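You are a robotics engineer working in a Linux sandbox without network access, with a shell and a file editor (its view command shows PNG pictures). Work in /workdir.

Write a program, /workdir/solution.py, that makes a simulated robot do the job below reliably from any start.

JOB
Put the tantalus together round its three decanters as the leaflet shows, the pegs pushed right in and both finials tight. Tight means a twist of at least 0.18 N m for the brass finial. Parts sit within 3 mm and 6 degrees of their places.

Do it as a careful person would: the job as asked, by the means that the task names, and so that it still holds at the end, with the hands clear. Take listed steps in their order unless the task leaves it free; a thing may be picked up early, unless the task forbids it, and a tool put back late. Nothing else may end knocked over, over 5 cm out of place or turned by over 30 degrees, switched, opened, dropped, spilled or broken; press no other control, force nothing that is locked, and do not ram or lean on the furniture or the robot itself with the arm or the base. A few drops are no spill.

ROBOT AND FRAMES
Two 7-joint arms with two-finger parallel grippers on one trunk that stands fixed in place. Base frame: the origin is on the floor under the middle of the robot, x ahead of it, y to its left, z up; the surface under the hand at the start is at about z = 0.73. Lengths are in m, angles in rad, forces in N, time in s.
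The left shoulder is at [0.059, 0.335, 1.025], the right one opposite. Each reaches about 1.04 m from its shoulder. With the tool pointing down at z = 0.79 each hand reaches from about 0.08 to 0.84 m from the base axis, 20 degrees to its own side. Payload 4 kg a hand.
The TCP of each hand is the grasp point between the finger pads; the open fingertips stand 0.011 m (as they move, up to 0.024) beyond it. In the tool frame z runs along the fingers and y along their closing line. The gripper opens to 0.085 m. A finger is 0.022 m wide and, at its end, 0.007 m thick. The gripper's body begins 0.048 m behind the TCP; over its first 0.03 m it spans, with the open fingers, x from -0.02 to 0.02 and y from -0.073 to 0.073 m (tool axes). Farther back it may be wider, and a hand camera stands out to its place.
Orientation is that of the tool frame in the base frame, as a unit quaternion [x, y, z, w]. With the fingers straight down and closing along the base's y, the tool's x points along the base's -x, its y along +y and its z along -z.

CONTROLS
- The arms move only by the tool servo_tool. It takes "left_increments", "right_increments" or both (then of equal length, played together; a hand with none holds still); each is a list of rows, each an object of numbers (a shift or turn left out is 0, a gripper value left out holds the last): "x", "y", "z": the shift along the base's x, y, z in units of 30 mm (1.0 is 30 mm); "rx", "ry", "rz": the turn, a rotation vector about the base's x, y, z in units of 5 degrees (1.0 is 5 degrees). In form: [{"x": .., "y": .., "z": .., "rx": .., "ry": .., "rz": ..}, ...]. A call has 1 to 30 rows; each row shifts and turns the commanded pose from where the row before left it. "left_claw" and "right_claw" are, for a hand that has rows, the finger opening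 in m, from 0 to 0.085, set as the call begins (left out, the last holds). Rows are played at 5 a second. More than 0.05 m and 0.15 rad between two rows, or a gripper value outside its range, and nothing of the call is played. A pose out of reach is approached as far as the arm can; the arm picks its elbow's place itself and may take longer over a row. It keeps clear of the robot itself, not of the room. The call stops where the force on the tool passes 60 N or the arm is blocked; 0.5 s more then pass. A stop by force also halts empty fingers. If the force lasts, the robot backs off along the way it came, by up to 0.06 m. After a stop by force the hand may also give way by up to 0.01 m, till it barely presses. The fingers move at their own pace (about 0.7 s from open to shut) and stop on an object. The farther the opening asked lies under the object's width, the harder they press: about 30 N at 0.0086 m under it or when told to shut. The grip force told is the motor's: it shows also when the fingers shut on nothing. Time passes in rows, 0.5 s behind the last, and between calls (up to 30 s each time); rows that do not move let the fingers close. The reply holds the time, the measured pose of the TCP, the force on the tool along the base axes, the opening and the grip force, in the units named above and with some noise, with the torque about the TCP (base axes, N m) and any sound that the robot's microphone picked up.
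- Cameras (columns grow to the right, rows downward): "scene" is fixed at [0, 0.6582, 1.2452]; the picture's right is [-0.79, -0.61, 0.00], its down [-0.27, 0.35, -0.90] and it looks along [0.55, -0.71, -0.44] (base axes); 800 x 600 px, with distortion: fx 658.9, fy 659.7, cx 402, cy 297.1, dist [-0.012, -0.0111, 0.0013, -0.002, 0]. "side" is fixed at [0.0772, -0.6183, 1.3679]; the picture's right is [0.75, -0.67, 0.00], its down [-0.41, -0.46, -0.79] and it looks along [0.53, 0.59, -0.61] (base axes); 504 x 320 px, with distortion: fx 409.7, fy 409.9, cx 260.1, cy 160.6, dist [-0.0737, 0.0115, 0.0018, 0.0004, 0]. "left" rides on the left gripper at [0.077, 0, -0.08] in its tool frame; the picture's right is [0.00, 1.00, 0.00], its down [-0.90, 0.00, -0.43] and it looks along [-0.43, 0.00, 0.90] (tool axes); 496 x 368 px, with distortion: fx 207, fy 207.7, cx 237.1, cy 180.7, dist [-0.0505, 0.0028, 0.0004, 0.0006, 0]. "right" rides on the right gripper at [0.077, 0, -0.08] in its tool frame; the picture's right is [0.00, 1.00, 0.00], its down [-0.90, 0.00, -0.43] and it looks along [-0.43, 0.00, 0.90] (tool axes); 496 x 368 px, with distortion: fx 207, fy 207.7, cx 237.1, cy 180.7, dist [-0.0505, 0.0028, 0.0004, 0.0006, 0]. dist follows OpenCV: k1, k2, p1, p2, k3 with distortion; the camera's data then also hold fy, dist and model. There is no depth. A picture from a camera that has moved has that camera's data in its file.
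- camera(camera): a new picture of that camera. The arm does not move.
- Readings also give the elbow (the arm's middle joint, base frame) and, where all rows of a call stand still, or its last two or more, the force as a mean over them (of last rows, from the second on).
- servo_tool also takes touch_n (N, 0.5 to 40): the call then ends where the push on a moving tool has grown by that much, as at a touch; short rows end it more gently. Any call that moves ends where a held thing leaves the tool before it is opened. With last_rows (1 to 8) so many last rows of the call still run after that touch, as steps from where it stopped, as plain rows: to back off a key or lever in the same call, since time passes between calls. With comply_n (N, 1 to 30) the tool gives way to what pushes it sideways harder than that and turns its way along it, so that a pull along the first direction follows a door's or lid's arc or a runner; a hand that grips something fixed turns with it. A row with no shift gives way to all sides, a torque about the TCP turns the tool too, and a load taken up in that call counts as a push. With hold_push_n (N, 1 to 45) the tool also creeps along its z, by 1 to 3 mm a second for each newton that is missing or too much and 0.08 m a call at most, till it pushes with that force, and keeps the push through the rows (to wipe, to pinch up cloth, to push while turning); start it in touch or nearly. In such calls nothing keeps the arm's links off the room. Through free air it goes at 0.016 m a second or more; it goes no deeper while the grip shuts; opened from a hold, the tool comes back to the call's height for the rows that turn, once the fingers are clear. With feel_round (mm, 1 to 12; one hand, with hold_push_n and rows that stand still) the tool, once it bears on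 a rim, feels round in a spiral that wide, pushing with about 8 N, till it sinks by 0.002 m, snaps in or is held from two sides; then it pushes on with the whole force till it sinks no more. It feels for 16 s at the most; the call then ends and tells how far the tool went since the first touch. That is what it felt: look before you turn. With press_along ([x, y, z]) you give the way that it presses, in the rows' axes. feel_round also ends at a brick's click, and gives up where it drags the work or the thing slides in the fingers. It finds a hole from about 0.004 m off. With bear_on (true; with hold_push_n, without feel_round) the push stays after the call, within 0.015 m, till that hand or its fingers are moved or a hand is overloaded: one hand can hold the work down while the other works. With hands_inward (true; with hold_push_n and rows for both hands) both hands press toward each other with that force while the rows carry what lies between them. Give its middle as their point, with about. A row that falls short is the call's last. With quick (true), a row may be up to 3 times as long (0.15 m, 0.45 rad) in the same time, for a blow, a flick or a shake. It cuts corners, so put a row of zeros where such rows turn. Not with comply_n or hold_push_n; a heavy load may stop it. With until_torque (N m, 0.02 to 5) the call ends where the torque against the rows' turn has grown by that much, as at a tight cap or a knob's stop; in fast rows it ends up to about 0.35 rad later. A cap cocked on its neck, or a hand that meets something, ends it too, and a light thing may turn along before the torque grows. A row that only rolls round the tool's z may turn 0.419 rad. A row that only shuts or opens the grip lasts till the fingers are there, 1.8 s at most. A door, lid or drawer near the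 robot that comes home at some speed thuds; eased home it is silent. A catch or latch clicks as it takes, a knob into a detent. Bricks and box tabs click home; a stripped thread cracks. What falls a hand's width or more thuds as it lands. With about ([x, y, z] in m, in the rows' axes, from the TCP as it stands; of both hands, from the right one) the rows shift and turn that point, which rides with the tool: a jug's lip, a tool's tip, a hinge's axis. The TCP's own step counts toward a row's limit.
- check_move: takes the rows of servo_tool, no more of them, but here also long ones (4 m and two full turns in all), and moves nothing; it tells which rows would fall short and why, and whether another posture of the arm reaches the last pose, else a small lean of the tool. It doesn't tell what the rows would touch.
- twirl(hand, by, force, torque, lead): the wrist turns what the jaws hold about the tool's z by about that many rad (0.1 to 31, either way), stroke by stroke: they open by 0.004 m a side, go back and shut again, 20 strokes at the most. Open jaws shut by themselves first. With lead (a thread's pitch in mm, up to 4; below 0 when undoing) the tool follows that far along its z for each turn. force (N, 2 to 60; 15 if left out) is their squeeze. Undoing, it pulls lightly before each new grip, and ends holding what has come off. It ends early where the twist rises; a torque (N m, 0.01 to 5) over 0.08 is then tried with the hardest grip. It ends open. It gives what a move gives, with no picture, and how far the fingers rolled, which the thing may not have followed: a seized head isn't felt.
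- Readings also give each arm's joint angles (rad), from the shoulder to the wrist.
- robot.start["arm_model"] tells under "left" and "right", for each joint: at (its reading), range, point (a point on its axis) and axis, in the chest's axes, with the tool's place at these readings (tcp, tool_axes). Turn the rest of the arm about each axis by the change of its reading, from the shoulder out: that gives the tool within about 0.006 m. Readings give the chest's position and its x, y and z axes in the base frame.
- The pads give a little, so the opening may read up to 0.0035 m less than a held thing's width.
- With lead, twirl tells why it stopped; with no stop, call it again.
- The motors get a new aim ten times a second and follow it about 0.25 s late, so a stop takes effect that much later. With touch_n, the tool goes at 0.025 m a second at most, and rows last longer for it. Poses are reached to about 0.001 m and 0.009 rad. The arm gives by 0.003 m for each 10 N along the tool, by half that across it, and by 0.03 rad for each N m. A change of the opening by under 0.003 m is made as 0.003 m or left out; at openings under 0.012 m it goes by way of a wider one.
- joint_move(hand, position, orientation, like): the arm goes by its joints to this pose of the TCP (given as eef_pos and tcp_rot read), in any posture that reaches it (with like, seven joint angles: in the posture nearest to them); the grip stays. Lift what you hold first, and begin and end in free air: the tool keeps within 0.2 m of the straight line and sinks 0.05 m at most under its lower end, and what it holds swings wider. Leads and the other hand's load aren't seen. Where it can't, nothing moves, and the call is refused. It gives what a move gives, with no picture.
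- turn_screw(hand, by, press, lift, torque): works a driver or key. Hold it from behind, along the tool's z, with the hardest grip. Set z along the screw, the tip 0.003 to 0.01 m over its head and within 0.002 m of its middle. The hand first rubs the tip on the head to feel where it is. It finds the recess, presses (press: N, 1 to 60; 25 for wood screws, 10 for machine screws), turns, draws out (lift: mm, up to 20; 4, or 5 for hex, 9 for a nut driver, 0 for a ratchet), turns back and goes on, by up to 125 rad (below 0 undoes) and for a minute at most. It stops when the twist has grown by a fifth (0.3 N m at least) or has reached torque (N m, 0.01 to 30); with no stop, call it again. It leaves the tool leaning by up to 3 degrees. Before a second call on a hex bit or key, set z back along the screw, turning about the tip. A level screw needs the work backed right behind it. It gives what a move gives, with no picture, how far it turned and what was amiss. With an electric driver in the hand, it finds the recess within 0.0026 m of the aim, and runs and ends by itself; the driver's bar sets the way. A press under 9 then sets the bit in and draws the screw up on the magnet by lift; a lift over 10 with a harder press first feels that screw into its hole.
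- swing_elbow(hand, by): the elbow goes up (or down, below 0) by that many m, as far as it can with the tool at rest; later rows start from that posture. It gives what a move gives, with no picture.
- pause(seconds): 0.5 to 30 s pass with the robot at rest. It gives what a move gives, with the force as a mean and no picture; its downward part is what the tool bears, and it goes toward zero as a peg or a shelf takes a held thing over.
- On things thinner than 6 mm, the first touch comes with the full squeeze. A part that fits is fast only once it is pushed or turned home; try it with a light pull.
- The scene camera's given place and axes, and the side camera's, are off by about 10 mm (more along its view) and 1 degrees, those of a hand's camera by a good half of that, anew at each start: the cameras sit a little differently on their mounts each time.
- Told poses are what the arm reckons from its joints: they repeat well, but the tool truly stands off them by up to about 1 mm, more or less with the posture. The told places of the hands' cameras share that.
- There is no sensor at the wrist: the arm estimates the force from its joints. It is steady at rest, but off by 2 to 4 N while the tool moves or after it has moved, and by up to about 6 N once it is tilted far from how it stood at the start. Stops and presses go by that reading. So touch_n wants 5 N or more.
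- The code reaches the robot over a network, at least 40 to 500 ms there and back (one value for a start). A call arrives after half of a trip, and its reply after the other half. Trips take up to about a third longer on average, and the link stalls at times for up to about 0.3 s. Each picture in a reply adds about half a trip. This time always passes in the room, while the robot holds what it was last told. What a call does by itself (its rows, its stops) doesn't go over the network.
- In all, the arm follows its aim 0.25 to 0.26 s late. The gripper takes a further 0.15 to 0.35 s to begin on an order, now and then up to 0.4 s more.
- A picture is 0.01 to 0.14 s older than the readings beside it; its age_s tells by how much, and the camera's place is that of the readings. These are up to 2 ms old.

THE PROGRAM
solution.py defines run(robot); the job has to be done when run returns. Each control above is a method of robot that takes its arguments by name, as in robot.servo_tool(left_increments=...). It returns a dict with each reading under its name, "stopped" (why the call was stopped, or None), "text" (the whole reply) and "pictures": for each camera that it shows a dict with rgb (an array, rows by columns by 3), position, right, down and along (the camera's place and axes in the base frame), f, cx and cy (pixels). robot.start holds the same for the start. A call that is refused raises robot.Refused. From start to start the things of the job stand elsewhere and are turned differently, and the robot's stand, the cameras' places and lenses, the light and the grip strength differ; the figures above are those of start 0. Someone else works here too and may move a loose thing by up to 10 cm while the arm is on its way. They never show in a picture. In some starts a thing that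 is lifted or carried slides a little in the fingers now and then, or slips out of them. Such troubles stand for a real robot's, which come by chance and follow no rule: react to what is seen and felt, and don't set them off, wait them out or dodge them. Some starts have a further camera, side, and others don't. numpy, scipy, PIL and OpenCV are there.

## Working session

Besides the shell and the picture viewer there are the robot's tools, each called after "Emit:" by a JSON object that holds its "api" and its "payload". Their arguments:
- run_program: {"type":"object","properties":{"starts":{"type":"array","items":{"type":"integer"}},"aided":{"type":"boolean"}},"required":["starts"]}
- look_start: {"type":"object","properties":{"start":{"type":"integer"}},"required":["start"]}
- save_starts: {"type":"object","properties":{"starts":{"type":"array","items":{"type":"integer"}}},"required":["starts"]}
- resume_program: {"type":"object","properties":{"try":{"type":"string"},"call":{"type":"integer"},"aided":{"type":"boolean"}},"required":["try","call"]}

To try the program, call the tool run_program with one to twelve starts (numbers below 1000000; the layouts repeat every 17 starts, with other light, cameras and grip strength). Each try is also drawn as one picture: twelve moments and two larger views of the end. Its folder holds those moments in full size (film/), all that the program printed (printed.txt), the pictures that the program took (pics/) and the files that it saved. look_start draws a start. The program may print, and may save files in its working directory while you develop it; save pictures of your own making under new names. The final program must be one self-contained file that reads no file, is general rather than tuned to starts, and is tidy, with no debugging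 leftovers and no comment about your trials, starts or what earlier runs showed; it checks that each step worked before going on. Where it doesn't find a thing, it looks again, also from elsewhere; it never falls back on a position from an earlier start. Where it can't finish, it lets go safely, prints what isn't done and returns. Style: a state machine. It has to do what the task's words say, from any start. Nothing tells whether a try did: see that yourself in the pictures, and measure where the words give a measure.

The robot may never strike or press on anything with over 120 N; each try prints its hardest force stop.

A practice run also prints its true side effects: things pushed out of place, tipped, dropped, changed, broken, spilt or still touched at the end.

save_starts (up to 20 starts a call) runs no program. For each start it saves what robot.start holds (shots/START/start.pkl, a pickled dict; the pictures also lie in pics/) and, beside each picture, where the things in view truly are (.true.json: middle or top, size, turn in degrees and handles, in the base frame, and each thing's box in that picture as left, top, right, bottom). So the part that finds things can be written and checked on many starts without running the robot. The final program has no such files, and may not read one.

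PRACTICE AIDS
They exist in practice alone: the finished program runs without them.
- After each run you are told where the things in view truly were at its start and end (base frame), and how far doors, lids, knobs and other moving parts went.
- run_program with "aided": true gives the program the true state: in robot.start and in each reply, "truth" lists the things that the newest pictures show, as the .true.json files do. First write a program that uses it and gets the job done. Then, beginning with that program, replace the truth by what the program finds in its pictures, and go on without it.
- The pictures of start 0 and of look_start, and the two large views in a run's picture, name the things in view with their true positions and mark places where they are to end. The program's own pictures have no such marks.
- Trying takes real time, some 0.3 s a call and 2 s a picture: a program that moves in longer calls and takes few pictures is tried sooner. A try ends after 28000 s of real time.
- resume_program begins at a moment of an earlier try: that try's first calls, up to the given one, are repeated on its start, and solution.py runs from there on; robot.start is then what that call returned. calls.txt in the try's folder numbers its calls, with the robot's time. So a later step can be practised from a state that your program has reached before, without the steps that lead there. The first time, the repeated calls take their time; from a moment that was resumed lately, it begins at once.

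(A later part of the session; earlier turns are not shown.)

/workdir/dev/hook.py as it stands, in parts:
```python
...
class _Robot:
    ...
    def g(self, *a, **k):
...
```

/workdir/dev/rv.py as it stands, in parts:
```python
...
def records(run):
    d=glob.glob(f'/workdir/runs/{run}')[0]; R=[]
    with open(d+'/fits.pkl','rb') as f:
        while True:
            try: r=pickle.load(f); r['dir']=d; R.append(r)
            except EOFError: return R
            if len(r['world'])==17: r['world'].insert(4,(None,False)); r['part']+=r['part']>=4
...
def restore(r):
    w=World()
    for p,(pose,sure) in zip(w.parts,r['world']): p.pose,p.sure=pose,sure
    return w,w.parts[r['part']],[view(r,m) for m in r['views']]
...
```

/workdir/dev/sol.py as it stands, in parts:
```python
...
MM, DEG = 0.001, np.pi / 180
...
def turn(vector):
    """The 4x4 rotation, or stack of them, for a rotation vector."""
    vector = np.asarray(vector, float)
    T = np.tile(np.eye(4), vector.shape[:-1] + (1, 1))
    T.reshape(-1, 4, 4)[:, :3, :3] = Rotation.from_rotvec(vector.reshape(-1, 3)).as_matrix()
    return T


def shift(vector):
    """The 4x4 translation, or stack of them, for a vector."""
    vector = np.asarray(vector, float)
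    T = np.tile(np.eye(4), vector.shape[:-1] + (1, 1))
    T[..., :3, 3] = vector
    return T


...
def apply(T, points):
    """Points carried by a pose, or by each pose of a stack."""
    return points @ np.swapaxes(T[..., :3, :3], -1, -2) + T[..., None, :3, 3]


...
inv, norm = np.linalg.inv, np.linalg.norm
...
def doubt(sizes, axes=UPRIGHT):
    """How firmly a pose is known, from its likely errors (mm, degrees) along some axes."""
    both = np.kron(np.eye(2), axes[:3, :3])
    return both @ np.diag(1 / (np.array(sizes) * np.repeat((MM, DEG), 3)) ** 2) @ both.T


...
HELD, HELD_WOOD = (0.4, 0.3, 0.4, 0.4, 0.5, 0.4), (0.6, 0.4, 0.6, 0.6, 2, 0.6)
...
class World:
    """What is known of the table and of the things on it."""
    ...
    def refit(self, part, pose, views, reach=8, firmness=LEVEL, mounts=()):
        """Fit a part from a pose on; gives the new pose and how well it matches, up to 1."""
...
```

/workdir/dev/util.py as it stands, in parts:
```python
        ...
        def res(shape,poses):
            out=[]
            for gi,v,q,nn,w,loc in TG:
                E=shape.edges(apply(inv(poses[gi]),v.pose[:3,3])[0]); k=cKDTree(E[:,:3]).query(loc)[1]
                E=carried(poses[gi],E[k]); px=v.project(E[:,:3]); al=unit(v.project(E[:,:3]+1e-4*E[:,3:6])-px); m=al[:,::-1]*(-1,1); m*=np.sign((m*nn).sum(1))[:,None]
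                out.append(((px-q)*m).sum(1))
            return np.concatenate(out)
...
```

```bash
cd /workdir/dev && cat t111.py && python3 t111.py | tail -70 | cut -c1-170; cat t112.py
```

```text
import glob,re,os
import numpy as np
num=lambda s:[float(x) for x in re.findall(r'-?\d+\.?\d*',s)]
rows=[]
for f in sorted(glob.glob('/workdir/runs/02[4-9]*/log.txt')+glob.glob('/workdir/runs/03[56]*/log.txt')):
    L=open(f).read().split('\n'); part=None; ins=False; out=[]
    for i,l in enumerate(L):
        if ' take ' in l: part='stopper' in l; ins=False; lean=num(l.split('->')[1])[3:5]; sl=0
        if ' insert' in l: ins=True
        if part and ins and 'stopper held' in l:
            d=num(l.split(' d ')[1].split(']')[0]); e=num(l.split('err')[1].split(']')[0]) if 'err' in l else [0,0,0]
            if np.linalg.norm(d[:3])>0.5: out.append(f'(slid {np.linalg.norm(d[:3]):.0f} ez {e[2]:.0f})')
        if part and ins and ' lower ' in l:
            f0=num(l.split('F')[1])[2]; z=num(L[i+1].split('->')[1])[2] if '->' in L[i+1] else 99
            j=next((k for k in range(i,min(i+80,len(L))) if '-> gone' in L[k]),None)
            if j is None or z==99: continue
            g,F=num(L[j].split('gone')[1]); out.append(f'[{lean[1]:.0f}°] {z+13:.0f}>{z+13-g:.0f}')
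        if 'STOPPERS' in l or 'SETBACK' in l: ins=False
    if out: print(os.path.basename(os.path.dirname(f))[1:].replace('_start','/'),' '.join(out).replace('[0°] ','').replace('[-0°] ',''))
24/21 [-30°] 14>-1 (slid 1 ez -2) 12>-2
24/22 [-15°] 14>10 [15°] 10>-1 [15°] 11>-0
24/28 [-30°] 13>-2 [15°] 11>-2 (slid 8 ez -10) [-15°] 13>-1
24/29 [15°] 17>1 12>-0 [-15°] 13>9
24/31 12>-0 12>0 [15°] 12>-0
24/32 11>0 [15°] 12>0 [15°] 11>-0 (slid 3 ez -4)
24/37 [15°] 13>-0 14>8
25/19 12>-0 [60°] 11>0 13>0 (slid 2 ez -1)
25/21 [-15°] 13>-0 [-15°] 12>-1 21>20 13>-0
25/26 [15°] 11>-0 (slid 2 ez 2) [30°] 20>1 [-15°] 14>10
25/34 (slid 3 ez -4) 12>-4 16>4 [15°] 12>0
25/35 [15°] 12>-0 [15°] 13>0 (slid 3 ez -3) 18>17
25/36 16>-0 11>-0 13>-0
25/38 [-30°] 14>-0 12>0 [15°] 11>-0 (slid 10 ez -10)
25/39 [15°] 11>-0 (slid 5 ez -5) [-15°] 18>0 [15°] 13>-0
26/35 [15°] 12>0 [15°] 12>-0 [15°] 12>-1
26/41 11>-1 [-15°] 12>-1 (slid 24 ez -26) [15°] 14>6
26/44 [15°] 17>3 (slid 2 ez 2) [15°] 12>0 [15°] 11>-0
26/45 [15°] 11>0 [-15°] 11>-0 [-15°] 10>-0
26/46 (slid 6 ez -6) [15°] 10>-6 13>8 [-15°] 11>-0
26/47 13>-0 [-15°] 10>-0 [15°] 13>-2
27/42 15>-0 (slid 6 ez -6) [15°] 9>-6 13>1
27/43 16>-0 [15°] 12>0 [15°] 16>-0
27/48 12>-0 13>3 [-15°] 16>-0
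27/49 11>-0 [15°] 12>-0 [15°] 12>-1
27/50 [15°] 12>0 [15°] 13>0 [15°] 11>-0
27/51 13>10 12>-0 13>-0
27/52 [15°] 11>-5 [15°] 21>19 [15°] 12>-0 [15°] 14>11
27/53 12>-0 (slid 1 ez -2) (slid 2 ez -3) 10>-3 10>-0
28/54 11>-2 [15°] 13>-0 (slid 3 ez -4) 11>-0
28/55 [-30°] 12>0 [-15°] 13>3 [15°] 12>-0
28/56 [15°] 14>0 [15°] 12>-0 [-15°] 9>-0
28/57 [15°] 11>-0 [15°] 11>-1 [-15°] 13>-0
28/58 12>-1 [15°] 12>-2 (slid 10 ez -13) [15°] 11>0
28/59 10>0 13>8 [15°] 11>-0
28/60 [15°] 11>0 [15°] 7>-7 [15°] 7>-7 [-15°] 10>-1 7>-7 [-15°] 6>-8 7>-7 (slid 1 ez -2) 7>-7 [30°] 7>-7 (slid 3 ez -3) [15°] 7>-7 [-15°] 8>-7 [-30°] 8>-7 [15°] 6>-8 [-15
28/61 [15°] 13>0 (slid 10 ez -10) [15°] 13>-1 [15°] 12>-0
28/62 [15°] 14>5 [-15°] 12>-0 [-15°] 13>-0 (slid 38 ez -39)
29/60 (slid 8 ez 2) [15°] 10>2 [15°] 12>-1 [15°] 11>-1
29/63 [15°] 16>6 14>0 [-15°] 12>-0
29/64 14>-0 [15°] 13>0 [15°] 13>-0
29/65 12>-1 [15°] 11>-0 12>-8 (slid 8 ez -16)
29/66 11>-1 [15°] 12>0 [15°] 14>-0
29/67 (slid 4 ez -5) [15°] 9>-5 (slid 2 ez -6) (slid 6 ez -6) [15°] 9>-6 [15°] 13>0
35/103 [15°] 12>-6 [15°] 12>-4 (slid 2 ez -5) [15°] 14>13 (slid 2 ez 1)
35/107 [-15°] 21>19 (slid 4 ez -5) [-15°] 13>-9 (slid 34 ez -45) [-15°] 11>-0 [15°] 12>-0
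35/109 12>-0 [-15°] 21>21 [-15°] 21>21 [-15°] 21>20 [-15°] 18>17 [-15°] 13>10 [-15°] 16>10
35/115 11>-0 [-90°] 13>1 [-30°] 12>1
36/68 (slid 3 ez -3) 13>-3 13>9 12>-0
36/69 [15°] 11>0 (slid 3 ez 7) [30°] 25>24 (slid 9 ez 4) (slid 5 ez 3) [30°] 7>4
36/75 11>-0 [-15°] 10>-0 [-15°] 10>-0
36/81 11>-0 13>9 [15°] 11>-0
from rv import *
import re,os
num=lambda s:[float(x) for x in re.findall(r'-?\d+\.?\d*',s)]
W=World()
for run in ('025_start21','027_start52','035_start107','035_start109','025_start35','024_start29','026_start44','027_start43','025_start36'):
    R=[r for r in records(run) if r['kind']=='load' and 'stopper' in W.parts[r['part']].name]
    L=open(f'/workdir/runs/{run}/log.txt').read().split('\n'); part=False
    for i,l in enumerate(L):
        if ' take ' in l: part='stopper' in l and not l.strip().endswith('stop')
        if part and ' lower ' in l and num(L[i+1].split('->')[1])[2]>2.5:
            n=int(l.split()[0]); a=[r for r in R if r['n']<=n][-1]; b=[r for r in R if r['n']>n][0]
            def rel(r):
                nm=W.parts[r['part']].name; T={t['name']:t for t in r['truth']}
                s,d=T.get(nm),T.get(nm.replace('stopper','decanter'))
                return ((np.array(s['centre'])-d['centre'])/MM-(0,0,76),s['tilt'],d['tilt'],'err',((apply(r['prior'],STOPPER.middle)[0]-s['centre'])/MM).round(1)) if s and d else None
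            steps=[]
            for k in L[i+3:i+16]:
                if ' F ' not in k: break
                v=num(k.split('[',1)[1]); steps.append(f'{v[2]:.1f}/{v[5]:.0f}')
            print(run,n,round(num(L[i+1].split('->')[1])[2]+13,1),*rel(a),'|',*rel(b)[:3]); print('     ',' '.join(steps))
```

```bash
cd /workdir/dev && grep -n "decanter held\| take .*decanter\| insert\|seat\|SETBACK" ../runs/035_start115/log.txt | cut -c1-200 | sed -n 1,60p
```

```text
64:  91    181   SETBACK the bar slipped out of the fingers
103: 162    325   insert 
140: 231    444   insert 
332: 511    931   take red decanter left [548. 286. 867.   0.   0.  30.] -> [602.  11. 887.   0.   0.  29.] 
339: 529    962   insert 
341: 530    962     fit red decanter held q 1.00 x1 d [0. 0. 0. 0. 0. 0.] err [ 1.4  0.6 -0.7] tilt 0/0
344: 541    978    fit red decanter held q 1.00 x1 d [0. 0. 0. 0. 0. 0.] err [ 1.3  0.3 -0.7] tilt 0/0
345: 541    978    seat 
351: 545    982   take blue decanter left [649. 323. 867.   0.  15. 135.] -> [598. -59. 887.   0.  15. 134.] 
357: 562   1018   insert 
359: 563   1018     fit blue decanter held q 1.00 x1 d [0. 0. 0. 0. 0. 0.] err [-0.2  0.2 -0.6] tilt 0/0
362: 575   1035    fit blue decanter held q 1.00 x1 d [0. 0. 0. 0. 0. 0.] err [-0.   0.2 -1.4] tilt 0/0
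363: 575   1035    seat 
369: 579   1039   take green decanter left [750. 235. 865.  -0. -30.  60.] -> [599.  77. 885.   0. -30.  59.] 
375: 596   1077   insert 
377: 597   1077     fit green decanter held q 1.00 x1 d [0. 0. 0. 0. 0. 0.] err [-4.3 -6.4 -0.4] tilt 0/12
380: 605   1088    fit green decanter held q 1.00 x1 d [0. 0. 0. 0. 0. 0.] err [-3.3 -5.1 -0.5] tilt 0/11
382: 607   1090     fit green decanter held q 1.00 x1 d [0. 0. 0. 0. 0. 0.] err [-3.4 -5.5 -0. ] tilt 0/10
383: 612   1097     fit green decanter held q 1.00 x1 d [0. 0. 0. 0. 0. 0.] err [-3.8 -5.2 -0.2] tilt 1/10
384: 617   1104     fit green decanter held q 1.00 x1 d [0. 0. 0. 0. 0. 0.] err [-4.3 -5.2 -0.7] tilt 0/10
385: 619   1106     fit green decanter held q 1.00 x1 d [0. 0. 0. 0. 0. 0.] err [-3.9 -4.9 -0. ] tilt 0/10
388: 626   1116    fit green decanter held q 1.00 x1 d [0. 0. 0. 0. 0. 0.] err [-3.6 -5.3 -0.3] tilt 0/10
390: 628   1118     fit green decanter held q 1.00 x1 d [0. 0. 0. 0. 0. 0.] err [-3.8 -4.4  0.1] tilt 0/10
391: 633   1125     fit green decanter held q 1.00 x1 d [0. 0. 0. 0. 0. 0.] err [-3.1 -4.6 -0.2] tilt 0/10
394: 640   1134    fit green decanter held q 1.00 x1 d [0. 0. 0. 0. 0. 0.] err [-3.8 -5.7 -0.2] tilt 0/10
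396: 642   1137     fit green decanter held q 1.00 x1 d [0. 0. 0. 0. 0. 0.] err [-3.8 -5.3 -0.6] tilt 0/10
397: 647   1143     fit green decanter held q 1.00 x1 d [0. 0. 0. 0. 0. 0.] err [-3.5 -5.3 -0.7] tilt 0/10
400: 656   1156    fit green decanter held q 1.00 x1 d [0. 0. 0. 0. 0. 0.] err [-3.3 -4.9 -0.1] tilt 0/10
402: 658   1158     fit green decanter held q 1.00 x1 d [0. 0. 0. 0. 0. 0.] err [-3.9 -4.9 -0.4] tilt 0/10
403: 660   1160     fit green decanter held q 1.00 x1 d [0. 0. 0. 0. 0. 0.] err [-4.2 -5.3 -0.7] tilt 0/10
406: 667   1170    fit green decanter held q 1.00 x1 d [0. 0. 0. 0. 0. 0.] err [-3.  -3.8 -0.4] tilt 0/9
408: 669   1173     fit green decanter held q 1.00 x1 d [0. 0. 0. 0. 0. 0.] err [-2.3 -3.6  2.4] tilt 0/7
409: 671   1175     fit green decanter held q 1.00 x1 d [0. 0. 0. 0. 0. 0.] err [-1.6 -3.   2.2] tilt 0/7
412: 682   1191    fit green decanter held q 1.00 x1 d [0. 0. 0. 0. 0. 0.] err [-2.2 -3.4  2.8] tilt 0/7
414: 684   1193     fit green decanter held q 1.00 x1 d [0. 0. 0. 0. 0. 0.] err [-1.8 -3.4  2.5] tilt 0/7
416: 691   1202     fit green decanter held q 1.00 x1 d [0. 0. 0. 0. 0. 0.] err [-2.2 -4.1  2.8] tilt 0/7
417: 693   1204     fit green decanter held q 1.00 x1 d [0. 0. 0. 0. 0. 0.] err [-2.4 -3.9  2.4] tilt 0/7
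420: 704   1219    fit green decanter held q 1.00 x1 d [0. 0. 0. 0. 0. 0.] err [-2.5 -3.2  2.6] tilt 0/7
422: 706   1221     fit green decanter held q 1.00 x1 d [0. 0. 0. 0. 0. 0.] err [-2.2 -3.8  2.9] tilt 0/7
424: 713   1230     fit green decanter held q 1.00 x1 d [0. 0. 0. 0. 0. 0.] err [-1.3 -3.2  3. ] tilt 0/7
427: 720   1240    fit green decanter held q 1.00 x1 d [0. 0. 0. 0. 0. 0.] err [-2.1 -3.2  2.7] tilt 0/8
429: 722   1242     fit green decanter held q 1.00 x1 d [0. 0. 0. 0. 0. 0.] err [-0.8 -1.7  7.8] tilt 0/5
431: 729   1250     fit green decanter held q 1.00 x1 d [0. 0. 0. 0. 0. 0.] err [-1.3 -1.9  7.2] tilt 0/4
434: 736   1260    fit green decanter held q 1.00 x1 d [ 0.1 -0.2 -6.4  0.3  0.2 -0. ] err [ 0.6 -1.6  0.8] tilt 1/4
435: 736   1260    seat 
450: 756   1295   insert 
511: 828   1419   SETBACK the blue stopper slipped out of the fingers
540: 863   1477   SETBACK the green stopper is not where it was
574: 911   1567   insert 
637: 986   1709   insert 
706:1070   1865   insert 
761:1168   1986    seat 
791:1215   2051    seat 
823:1268   2143   insert 
945:1454   2604   insert 
```

```bash
cd /workdir && sed -n 95,273p src/b_vision.py
```

```text
    @staticmethod
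    def sample(image, pixels, how=cv2.INTER_LINEAR):
        """The image's values at pixel places (n, m, 2), zero outside it."""
        return cv2.remap(image, pixels.astype(np.float32), None, how)

    def shows(self, points, pixels, others=(), slack=1.5 * MM):
        """Which points are in the picture, neither behind the hand nor behind another part."""
        seen = self.sample(self.open, pixels[None], cv2.INTER_NEAREST)[0] > 0
        eye = self.pose[:3, 3]
        sight = unit(points - eye)
        for part in (self.held.get(other, other) for other in others):
            if (norm(np.cross(sight, part.centre - eye), axis=1)[seen] < norm(part.shape.half)).any():
                seen &= ~hidden(points, eye, part.shape.solids, part.pose, slack)
        return seen


def hidden(points, eye, solids, pose, slack):
    """Which points lie behind solids at a pose, these taken to be larger by a slack."""
    eye = apply(inv(pose), eye)
    rays = apply(inv(pose), points)[:, None] - eye + 1e-9
    half = solids[:, 3:6] + slack
    half[:, :2] -= 0.15 * solids[:, 6:]
    ends = [(solids[:, :3] + side * np.maximum(half, 0) - eye) / rays for side in (-1, 1)]
    enter, leave = np.minimum(*ends).max(-1), np.maximum(*ends).min(-1)
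    before = 1 - (3 * MM + 2 * max(slack, 0)) / norm(rays, axis=-1)
    return ((enter < leave) & (leave > 0) & (enter < before)).any(1)


class Trace:
    """The visible edge samples of a shape in a view, and the picture's contrast across them."""

    STEP = 0.5

    def __init__(self, view, shape, pose, others, reach):
        eye = view.pose[:3, 3]
        edges = carried(pose, shape.edges(apply(inv(pose), eye)[0]))
        back = unit(eye - edges[:, :3])
        one, two = (back * edges[:, 6:9]).sum(1), (back * edges[:, 9:12]).sum(1)
        keep = (np.maximum(one, two) > 0.15) & (np.minimum(abs(one), abs(two)) > 0.08)
        keep &= view.shows(edges[:, :3], view.project(edges[:, :3]), others)
        keep &= ~hidden(edges[:, :3], eye, shape.solids[:len(shape.blocks)], pose, -0.7 * MM)
        edges, self.outline = edges[keep], (one * two < 0)[keep]
        self.local = apply(inv(pose), edges[:, :3])
        self.pixels = view.project(edges[:, :3])
        along = unit(view.project(edges[:, :3] + 1e-4 * edges[:, 3:6]) - self.pixels)
        self.normal = along[:, ::-1] * (-1, 1)
        outward = view.project(edges[:, :3] + 1e-4 * (edges[:, 6:9] + edges[:, 9:12])) - self.pixels
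        self.normal *= np.where((outward * self.normal).sum(1) < 0, -1, 1)[:, None]
        self.offsets = np.arange(-reach - 1, reach + 1.01, self.STEP)
        self.contrast = np.zeros((len(edges), len(self.offsets)))
        if len(edges):
            steps = np.arange(-reach - 2, reach + 2.01, self.STEP)
            across = self.pixels[:, None] + steps[:, None] * self.normal[:, None]
            image = view.light
            light = sum(view.sample(image, across + k * along[:, None], cv2.INTER_CUBIC)
                        for k in (-1, 0, 1)).clip(0) / 3
            self.rise = norm(light[:, 4:] - light[:, :-4], axis=2)
            level = (light[:, 4:] + light[:, :-4]).mean(2) / 2
            self.contrast = self.rise / (level + 0.004) ** 0.75

    def best_slide(self, reach):
        """The shift in the picture that lays the most samples on edges."""
        slides = grid(*[np.arange(-reach, reach + 0.1)] * 2)
        slides = slides[norm(slides, axis=1) <= reach]
        columns = np.round((slides @ self.normal.T - self.offsets[0]) / self.STEP).astype(int)
        found = np.sqrt(np.minimum(self.contrast, 1))[np.arange(len(self.normal)), columns].mean(1)
        return slides[np.argmax(found * (1 - 0.1 * (norm(slides, axis=1) / reach) ** 2))]

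    def match(self, spread, slide=(0, 0)):
        """For each sample the offset to the likeliest edge near it, and that edge's weight."""
        rise = self.rise
        peak = np.zeros(rise.shape, bool)
        peak[:, 1:-1] = (rise[:, 1:-1] >= rise[:, :-2]) & (rise[:, 1:-1] > rise[:, 2:])
        away = self.offsets - (self.normal @ slide)[:, None]
        merit = peak * np.minimum(self.contrast, 0.6) * np.exp(-0.5 * (away / spread) ** 2)
        rows, k = np.arange(len(rise)), merit.argmax(1).clip(1, rise.shape[1] - 2)
        a, b, c = rise[rows, k - 1], rise[rows, k], rise[rows, k + 1]
        offset = self.offsets[k] + self.STEP * 0.5 * (a - c) / np.minimum(a - 2 * b + c, -1e-9)
        weight = np.clip((self.contrast[rows, k] - 0.06) / 0.25, 0, 1) * (merit[rows, k] > 0.01)
        return np.where(weight > 0, offset, 0), weight


def doubt(sizes, axes=UPRIGHT):
    """How firmly a pose is known, from its likely errors (mm, degrees) along some axes."""
    both = np.kron(np.eye(2), axes[:3, :3])
    return both @ np.diag(1 / (np.array(sizes) * np.repeat((MM, DEG), 3)) ** 2) @ both.T


LEVEL, PROPPED = doubt((15, 15, 0.3, 0.15, 0.15, 8)), doubt((6, 6, 4, 8, 8, 8))
STANDING, MOUNTED = doubt((2, 2, 0.2, 0.15, 0.15, 1)), doubt((5, 5, 7, 0.6, 0.6, 0.6))
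HELD, HELD_WOOD = (0.4, 0.3, 0.4, 0.4, 0.5, 0.4), (0.6, 0.4, 0.6, 0.6, 2, 0.6)


def fit_edges(views, shape, pose, firmness, others, reach, mounts=()):
    """Lay a shape on the edges in the views, up to reach pixels from where a pose puts it.

    The camera mounts that are listed are corrected along the way. Gives the pose and the
    share of the shape's edges that were found.
    """
    back = shift(-shape.middle)
    now = first = pose @ inv(back)
    size, swell = 7 + 6 * len(mounts), 0.0
    spreads = [s for s in (2.5, 2.0, 1.5, 1.2, 1.0) if s <= reach]
    for spread in spreads:
        sliding = spread == spreads[0] and reach > 3
        matches = []
        for view in views:
            trace = Trace(view, shape, now @ back, others, reach + 3 if sliding else 5)
            if len(trace.local) >= 6:
                offset, weight = trace.match(spread, trace.best_slide(reach) if sliding else (0, 0))
                matches.append((view, trace, trace.pixels + offset[:, None] * trace.normal, weight))
        for again in range(3):
            H, g = np.zeros((size, size)), np.zeros(size)
            hits = samples = 0
            for view, trace, target, weight in matches:
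                P = apply(now @ back, trace.local)
                pixels = view.project(P + np.r_[np.zeros((1, 3)), 1e-5 * np.eye(3)][:, None])
                across = ((pixels - target) * trace.normal).sum(-1)
                error, slope = across[0] + swell * trace.outline, (across[1:] - across[0]).T / 1e-5
                J = np.zeros((len(P), size))
                J[:, :7] = np.c_[slope, np.cross(P - now[:3, 3], slope), trace.outline]
                for k, mount in enumerate(mounts):
                    if mount is view.mount:
                        lever, axes = np.cross(P - view.pose[:3, 3], slope), view.told[:3, :3]
                        J[:, 7 + 6 * k:13 + 6 * k] = -np.c_[slope @ axes, lever @ axes]
                scale = reach if sliding and not again else 0.45 * spread
                trust = weight / (1 + (error / scale) ** 2) / (0.15 + 0.01 * len(P))
                H += J.T @ (J * trust[:, None])
                g += J.T @ (trust * error)
                hits += ((weight > 0.2) & (abs(error) < 0.8)).sum()
                samples += len(P)
            prior = block_diag(firmness, 1 / 0.4 ** 2, *(MOUNTED for _ in mounts))
            strayed = np.hstack([between(first, now), swell, *(between(UPRIGHT, m) for m in mounts)])
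            step = -np.linalg.solve(H + prior, g + prior @ strayed)
            now, swell = moved(now, step[:6]), swell + step[6]
            for mount, motion in zip(mounts, step[7:].reshape(-1, 6)):
                mount[:] = moved(mount, motion)
    return now @ back, hits / max(samples, 1)


def fit_mouth(views, pose, others):
    """Shift a standing decanter so that the even, dark ring of its mouth matches the views.

    Gives the pose and how well it matches, up to 1.
    """
    moves = grid(*[np.arange(-4.5, 4.6, 0.25) * MM] * 2, [0])
    radii = np.array([9.7, 11.6, 13.2, 15.1]) * MM
    rings, scores = hoops(pose, [NECK_TOP] * 4, radii, 32).reshape(4, 32, 3), []
    for view in views:
        seen = view.shows(rings[1], view.project(rings[1]), others)
        if seen.sum() >= 10:
            light = np.log(view.light + 0.01)
            shades = [view.sample(light, view.project(ring[seen] + moves[:, None])) for ring in rings]
            unlike = norm(shades - np.median(shades[1], axis=1)[:, None], axis=-1).clip(max=0.5)
            scores.append((1, -1, -1, 1) @ unlike.mean(-1))
    if not scores:
        return pose, 0
    score = np.mean(scores, axis=0) - 0.04 * (norm(moves, axis=1) / (4 * MM)) ** 2
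    return shift(moves[score.argmax()]) @ pose, score.max()


def fit_tip(view, pose):
    """Swing a peg that is held by its head so that it ends where its bright shaft does in a view.

    Gives the pose and how well it matches, up to 1.
    """
    head, across = apply(pose, Z * PEG_HEAD / 2)[0], view.tool[:3, 1]
    pitches, sides = np.arange(20, -16, -0.25) * DEG, np.arange(-9.5, 9.6, 0.5)
    axes = (turn(np.outer(pitches, across)) @ pose)[:, None, :3, 2]
    shafts = (PEG_LENGTH - PEG_HEAD / 2) * axes + np.outer(sides * MM, across)
    light = view.sample(view.light, view.project(head + shafts)) + 0.0015
    middle, beside = np.log(cv2.blur(light, (9, 1)))[:, 11:-11], np.log(cv2.blur(light, (3, 1)))
    red, green, blue = np.moveaxis([middle - beside[:, 1:-21], middle - beside[:, 21:-1]], -1, 0)
    stripe = np.tanh(4 * np.maximum(green - 0.2 * red - 0.6 * blue, -0.3 * blue - 0.35).min(0).clip(0))
    ends = cv2.filter2D(stripe, -1, np.repeat((0.05, -0.05), 20)[:, None])[20:-20] - 0.01 * sides[11:-11] ** 2
    row, column = np.unravel_index(ends.argmax(), ends.shape)
    swing = np.cross(pose[:3, 2], unit(shafts[row + 13, column + 11]))
    return shift(head) @ turn(swing) @ shift(-head) @ pose, ends.max()
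```

```bash
cd /workdir/dev && sed -n 1,200p hook.py | cut -c1-220 | grep -n "load\|truth" | head -30; grep -h "decanter held" ../runs/02*/log.txt ../runs/03[56]*/log.txt | awk '{print $NF}' | cut -d/ -f2 | sort -n | uniq -c | tr '\n' ' '; echo; for f in ../runs/02*/log.txt ../runs/03[56]*/log.txt; do grep -A2 "   insert" $f | grep "held" | head -20 | awk -v f=$f '{split($NF,a,"/"); if (a[2]-a[1]>=3 || a[1]-a[2]>=3) print f, $0}' ; done | grep -v "peg\|stopper" | sed 's/..\/runs\///; s/\/log.txt//; s/  */ /g' | cut -c1-140 | head -40
```

```text
7:        s.r = robot; s.start = robot.start; s.Refused = robot.Refused; s.n = 0; s.t = robot.start.get('time', 0); s.truth = []; s.last = None
17:            if name == 'camera': s.truth = r.get('truth') or []
33:    L = [t for t in R.truth if t['name'] == _NAMES.get(part.name, part.name)]
74:    v = _look(self, arm); R = self.robot; v.meta = (R.n, arm.hand, v.told, v.tool, arm.width); v.truth = R.truth
75:    for t in R.truth:
80:    class E: truth = R.all
89:    held = [a for a in _JOB[0].arms.values() if a.load is part]
94:_follow_load = World.follow_load
95:def _logged_follow_load(self, part, view, taken_at):
96:    pose = _follow_load(self, part, view, taken_at); R = _JOB[0].robot
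97:    _record('load', part, part.pose, pose, 1, [view], self, taken_at)
100:World.follow_load = _logged_follow_load
    532 0     127 1       3 2       3 4       4 5       1 6      10 7       2 8       2 9      15 10       9 11       1 12 
023_start33 561 1066 fit blue decanter held q 1.00 x1 d [0. 0. 0. 0. 0. 0.] err [0.4 1.5 3.7] tilt 0/5
025_start39 1047 1874 fit finial held q 1.00 x1 d [-0. 0.1 -0. -0.1 0. 0. ] err [-0.5 2.1 4.4] tilt 0/6
035_start115 597 1077 fit green decanter held q 1.00 x1 d [0. 0. 0. 0. 0. 0.] err [-4.3 -6.4 -0.4] tilt 0/12
```

```bash
cd /workdir/dev && cat > t113.py <<'E'
from rv import *
W=World()
def scan(r):
    w,p,V=restore(r); v=V[0]; p.pose=r['prior']
    firm=doubt(HELD,v.tool); piv=shift(apply(v.tool,Z*14*MM)[0]); out=[]
    for a in range(-15,16,3):
        st=piv@turn(v.tool[:3,1]*a*DEG)@inv(piv)@p.pose
        out.append(w.refit(p,st,[v],3,firm)[1])
    return np.array(out)
for run in ['035_start115','023_start33']+[g.split('/')[-1] for g in sorted(glob.glob('/workdir/runs/02[789]*')+glob.glob('/workdir/runs/036*'))]:
    R=[r for r in records(run) if r['kind']=='load' and 'decanter' in W.parts[r['part']].name]
    seen=set(); res=[]
    for r in R:
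        if r['part'] in seen and not (run=='035_start115' and r['n'] in (607,619,669,722)): continue
        seen.add(r['part']); q=scan(r); k=q.argmax()
        if run in ('035_start115','023_start33'): print(run,r['n'],(q*100).round().astype(int))
        else: res.append(f'{3*k-15}:{q[5]:.2f}+{q[k]-q[5]:.2f}')
    if res: print(run,*res)
E
python3 t113.py
```

```text
035_start115 530 [60 43 52 62 68 81 64 35 27 27 25]
035_start115 563 [31 50 65 72 66 91 65 31 37 36 31]
035_start115 597 [51 64 68 41 37 35 41 33 33 31 32]
035_start115 607 [71 66 77 50 41 35 31 39 38 35 36]
035_start115 619 [69 59 80 53 42 33 37 39 23 27 30]
035_start115 669 [45 43 47 71 64 46 36 37 41 26 32]
035_start115 722 [37 48 36 39 46 63 28 33 14 13 20]
023_start33 452 [38 47 47 54 50 84 39 25 26 30 21]
023_start33 525 [29 43 46 49 66 74 58 47 46 37 22]
023_start33 591 [43 52 50 52 70 62 68 56 45 28 18]
027_start42 0:0.68+0.00 0:0.94+0.00 -3:0.28+0.04
027_start43 0:0.74+0.00 0:0.79+0.00 0:0.55+0.00
027_start48 0:0.98+0.00 0:0.92+0.00 0:0.76+0.00
027_start49 0:0.85+0.00 0:0.71+0.00 -6:0.29+0.11
027_start50 0:0.91+0.00 0:0.89+0.00 0:0.57+0.00
027_start51 0:0.98+0.00 -3:0.73+0.02 -3:0.54+0.01
027_start52 0:0.86+0.00 0:0.52+0.00 -6:0.60+0.06
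027_start53 0:0.84+0.00 0:0.60+0.00 -12:0.26+0.05
028_start54 0:0.90+0.00 0:0.81+0.00 0:0.56+0.00
028_start55 0:0.71+0.00 -6:0.54+0.17 -3:0.33+0.06
028_start56 0:0.78+0.00 -6:0.58+0.02 3:0.55+0.12
028_start57 0:0.87+0.00 0:0.63+0.00 0:0.79+0.00
028_start58 0:0.79+0.00 0:0.84+0.00 0:0.75+0.00
028_start59 -6:0.56+0.08 0:0.89+0.00 -3:0.27+0.08
028_start60 0:0.94+0.00 0:0.61+0.00 0:0.76+0.00
028_start61 0:0.70+0.00 0:0.75+0.00 3:0.32+0.08
028_start62 0:0.76+0.00 0:0.83+0.00 -3:0.52+0.05
029_start60 -3:0.77+0.09 0:0.77+0.00 0:0.69+0.00
029_start63 0:0.90+0.00 0:0.78+0.00 0:0.66+0.00
029_start64 3:0.67+0.04 0:0.94+0.00 0:0.70+0.00
029_start65 0:0.95+0.00 3:0.89+0.03 0:0.72+0.00
029_start66 0:0.92+0.00 0:0.59+0.00 0:0.68+0.00
029_start67 -3:0.69+0.01 0:0.88+0.00 -9:0.32+0.01
036_start68 0:0.96+0.00 0:0.93+0.00 0:0.66+0.00
036_start69 0:0.87+0.00 0:0.64+0.00 0:0.82+0.00
036_start75 0:0.72+0.00 0:0.82+0.00 0:0.71+0.00
036_start81 0:0.78+0.00 0:0.68+0.00 -3:0.32+0.01
```

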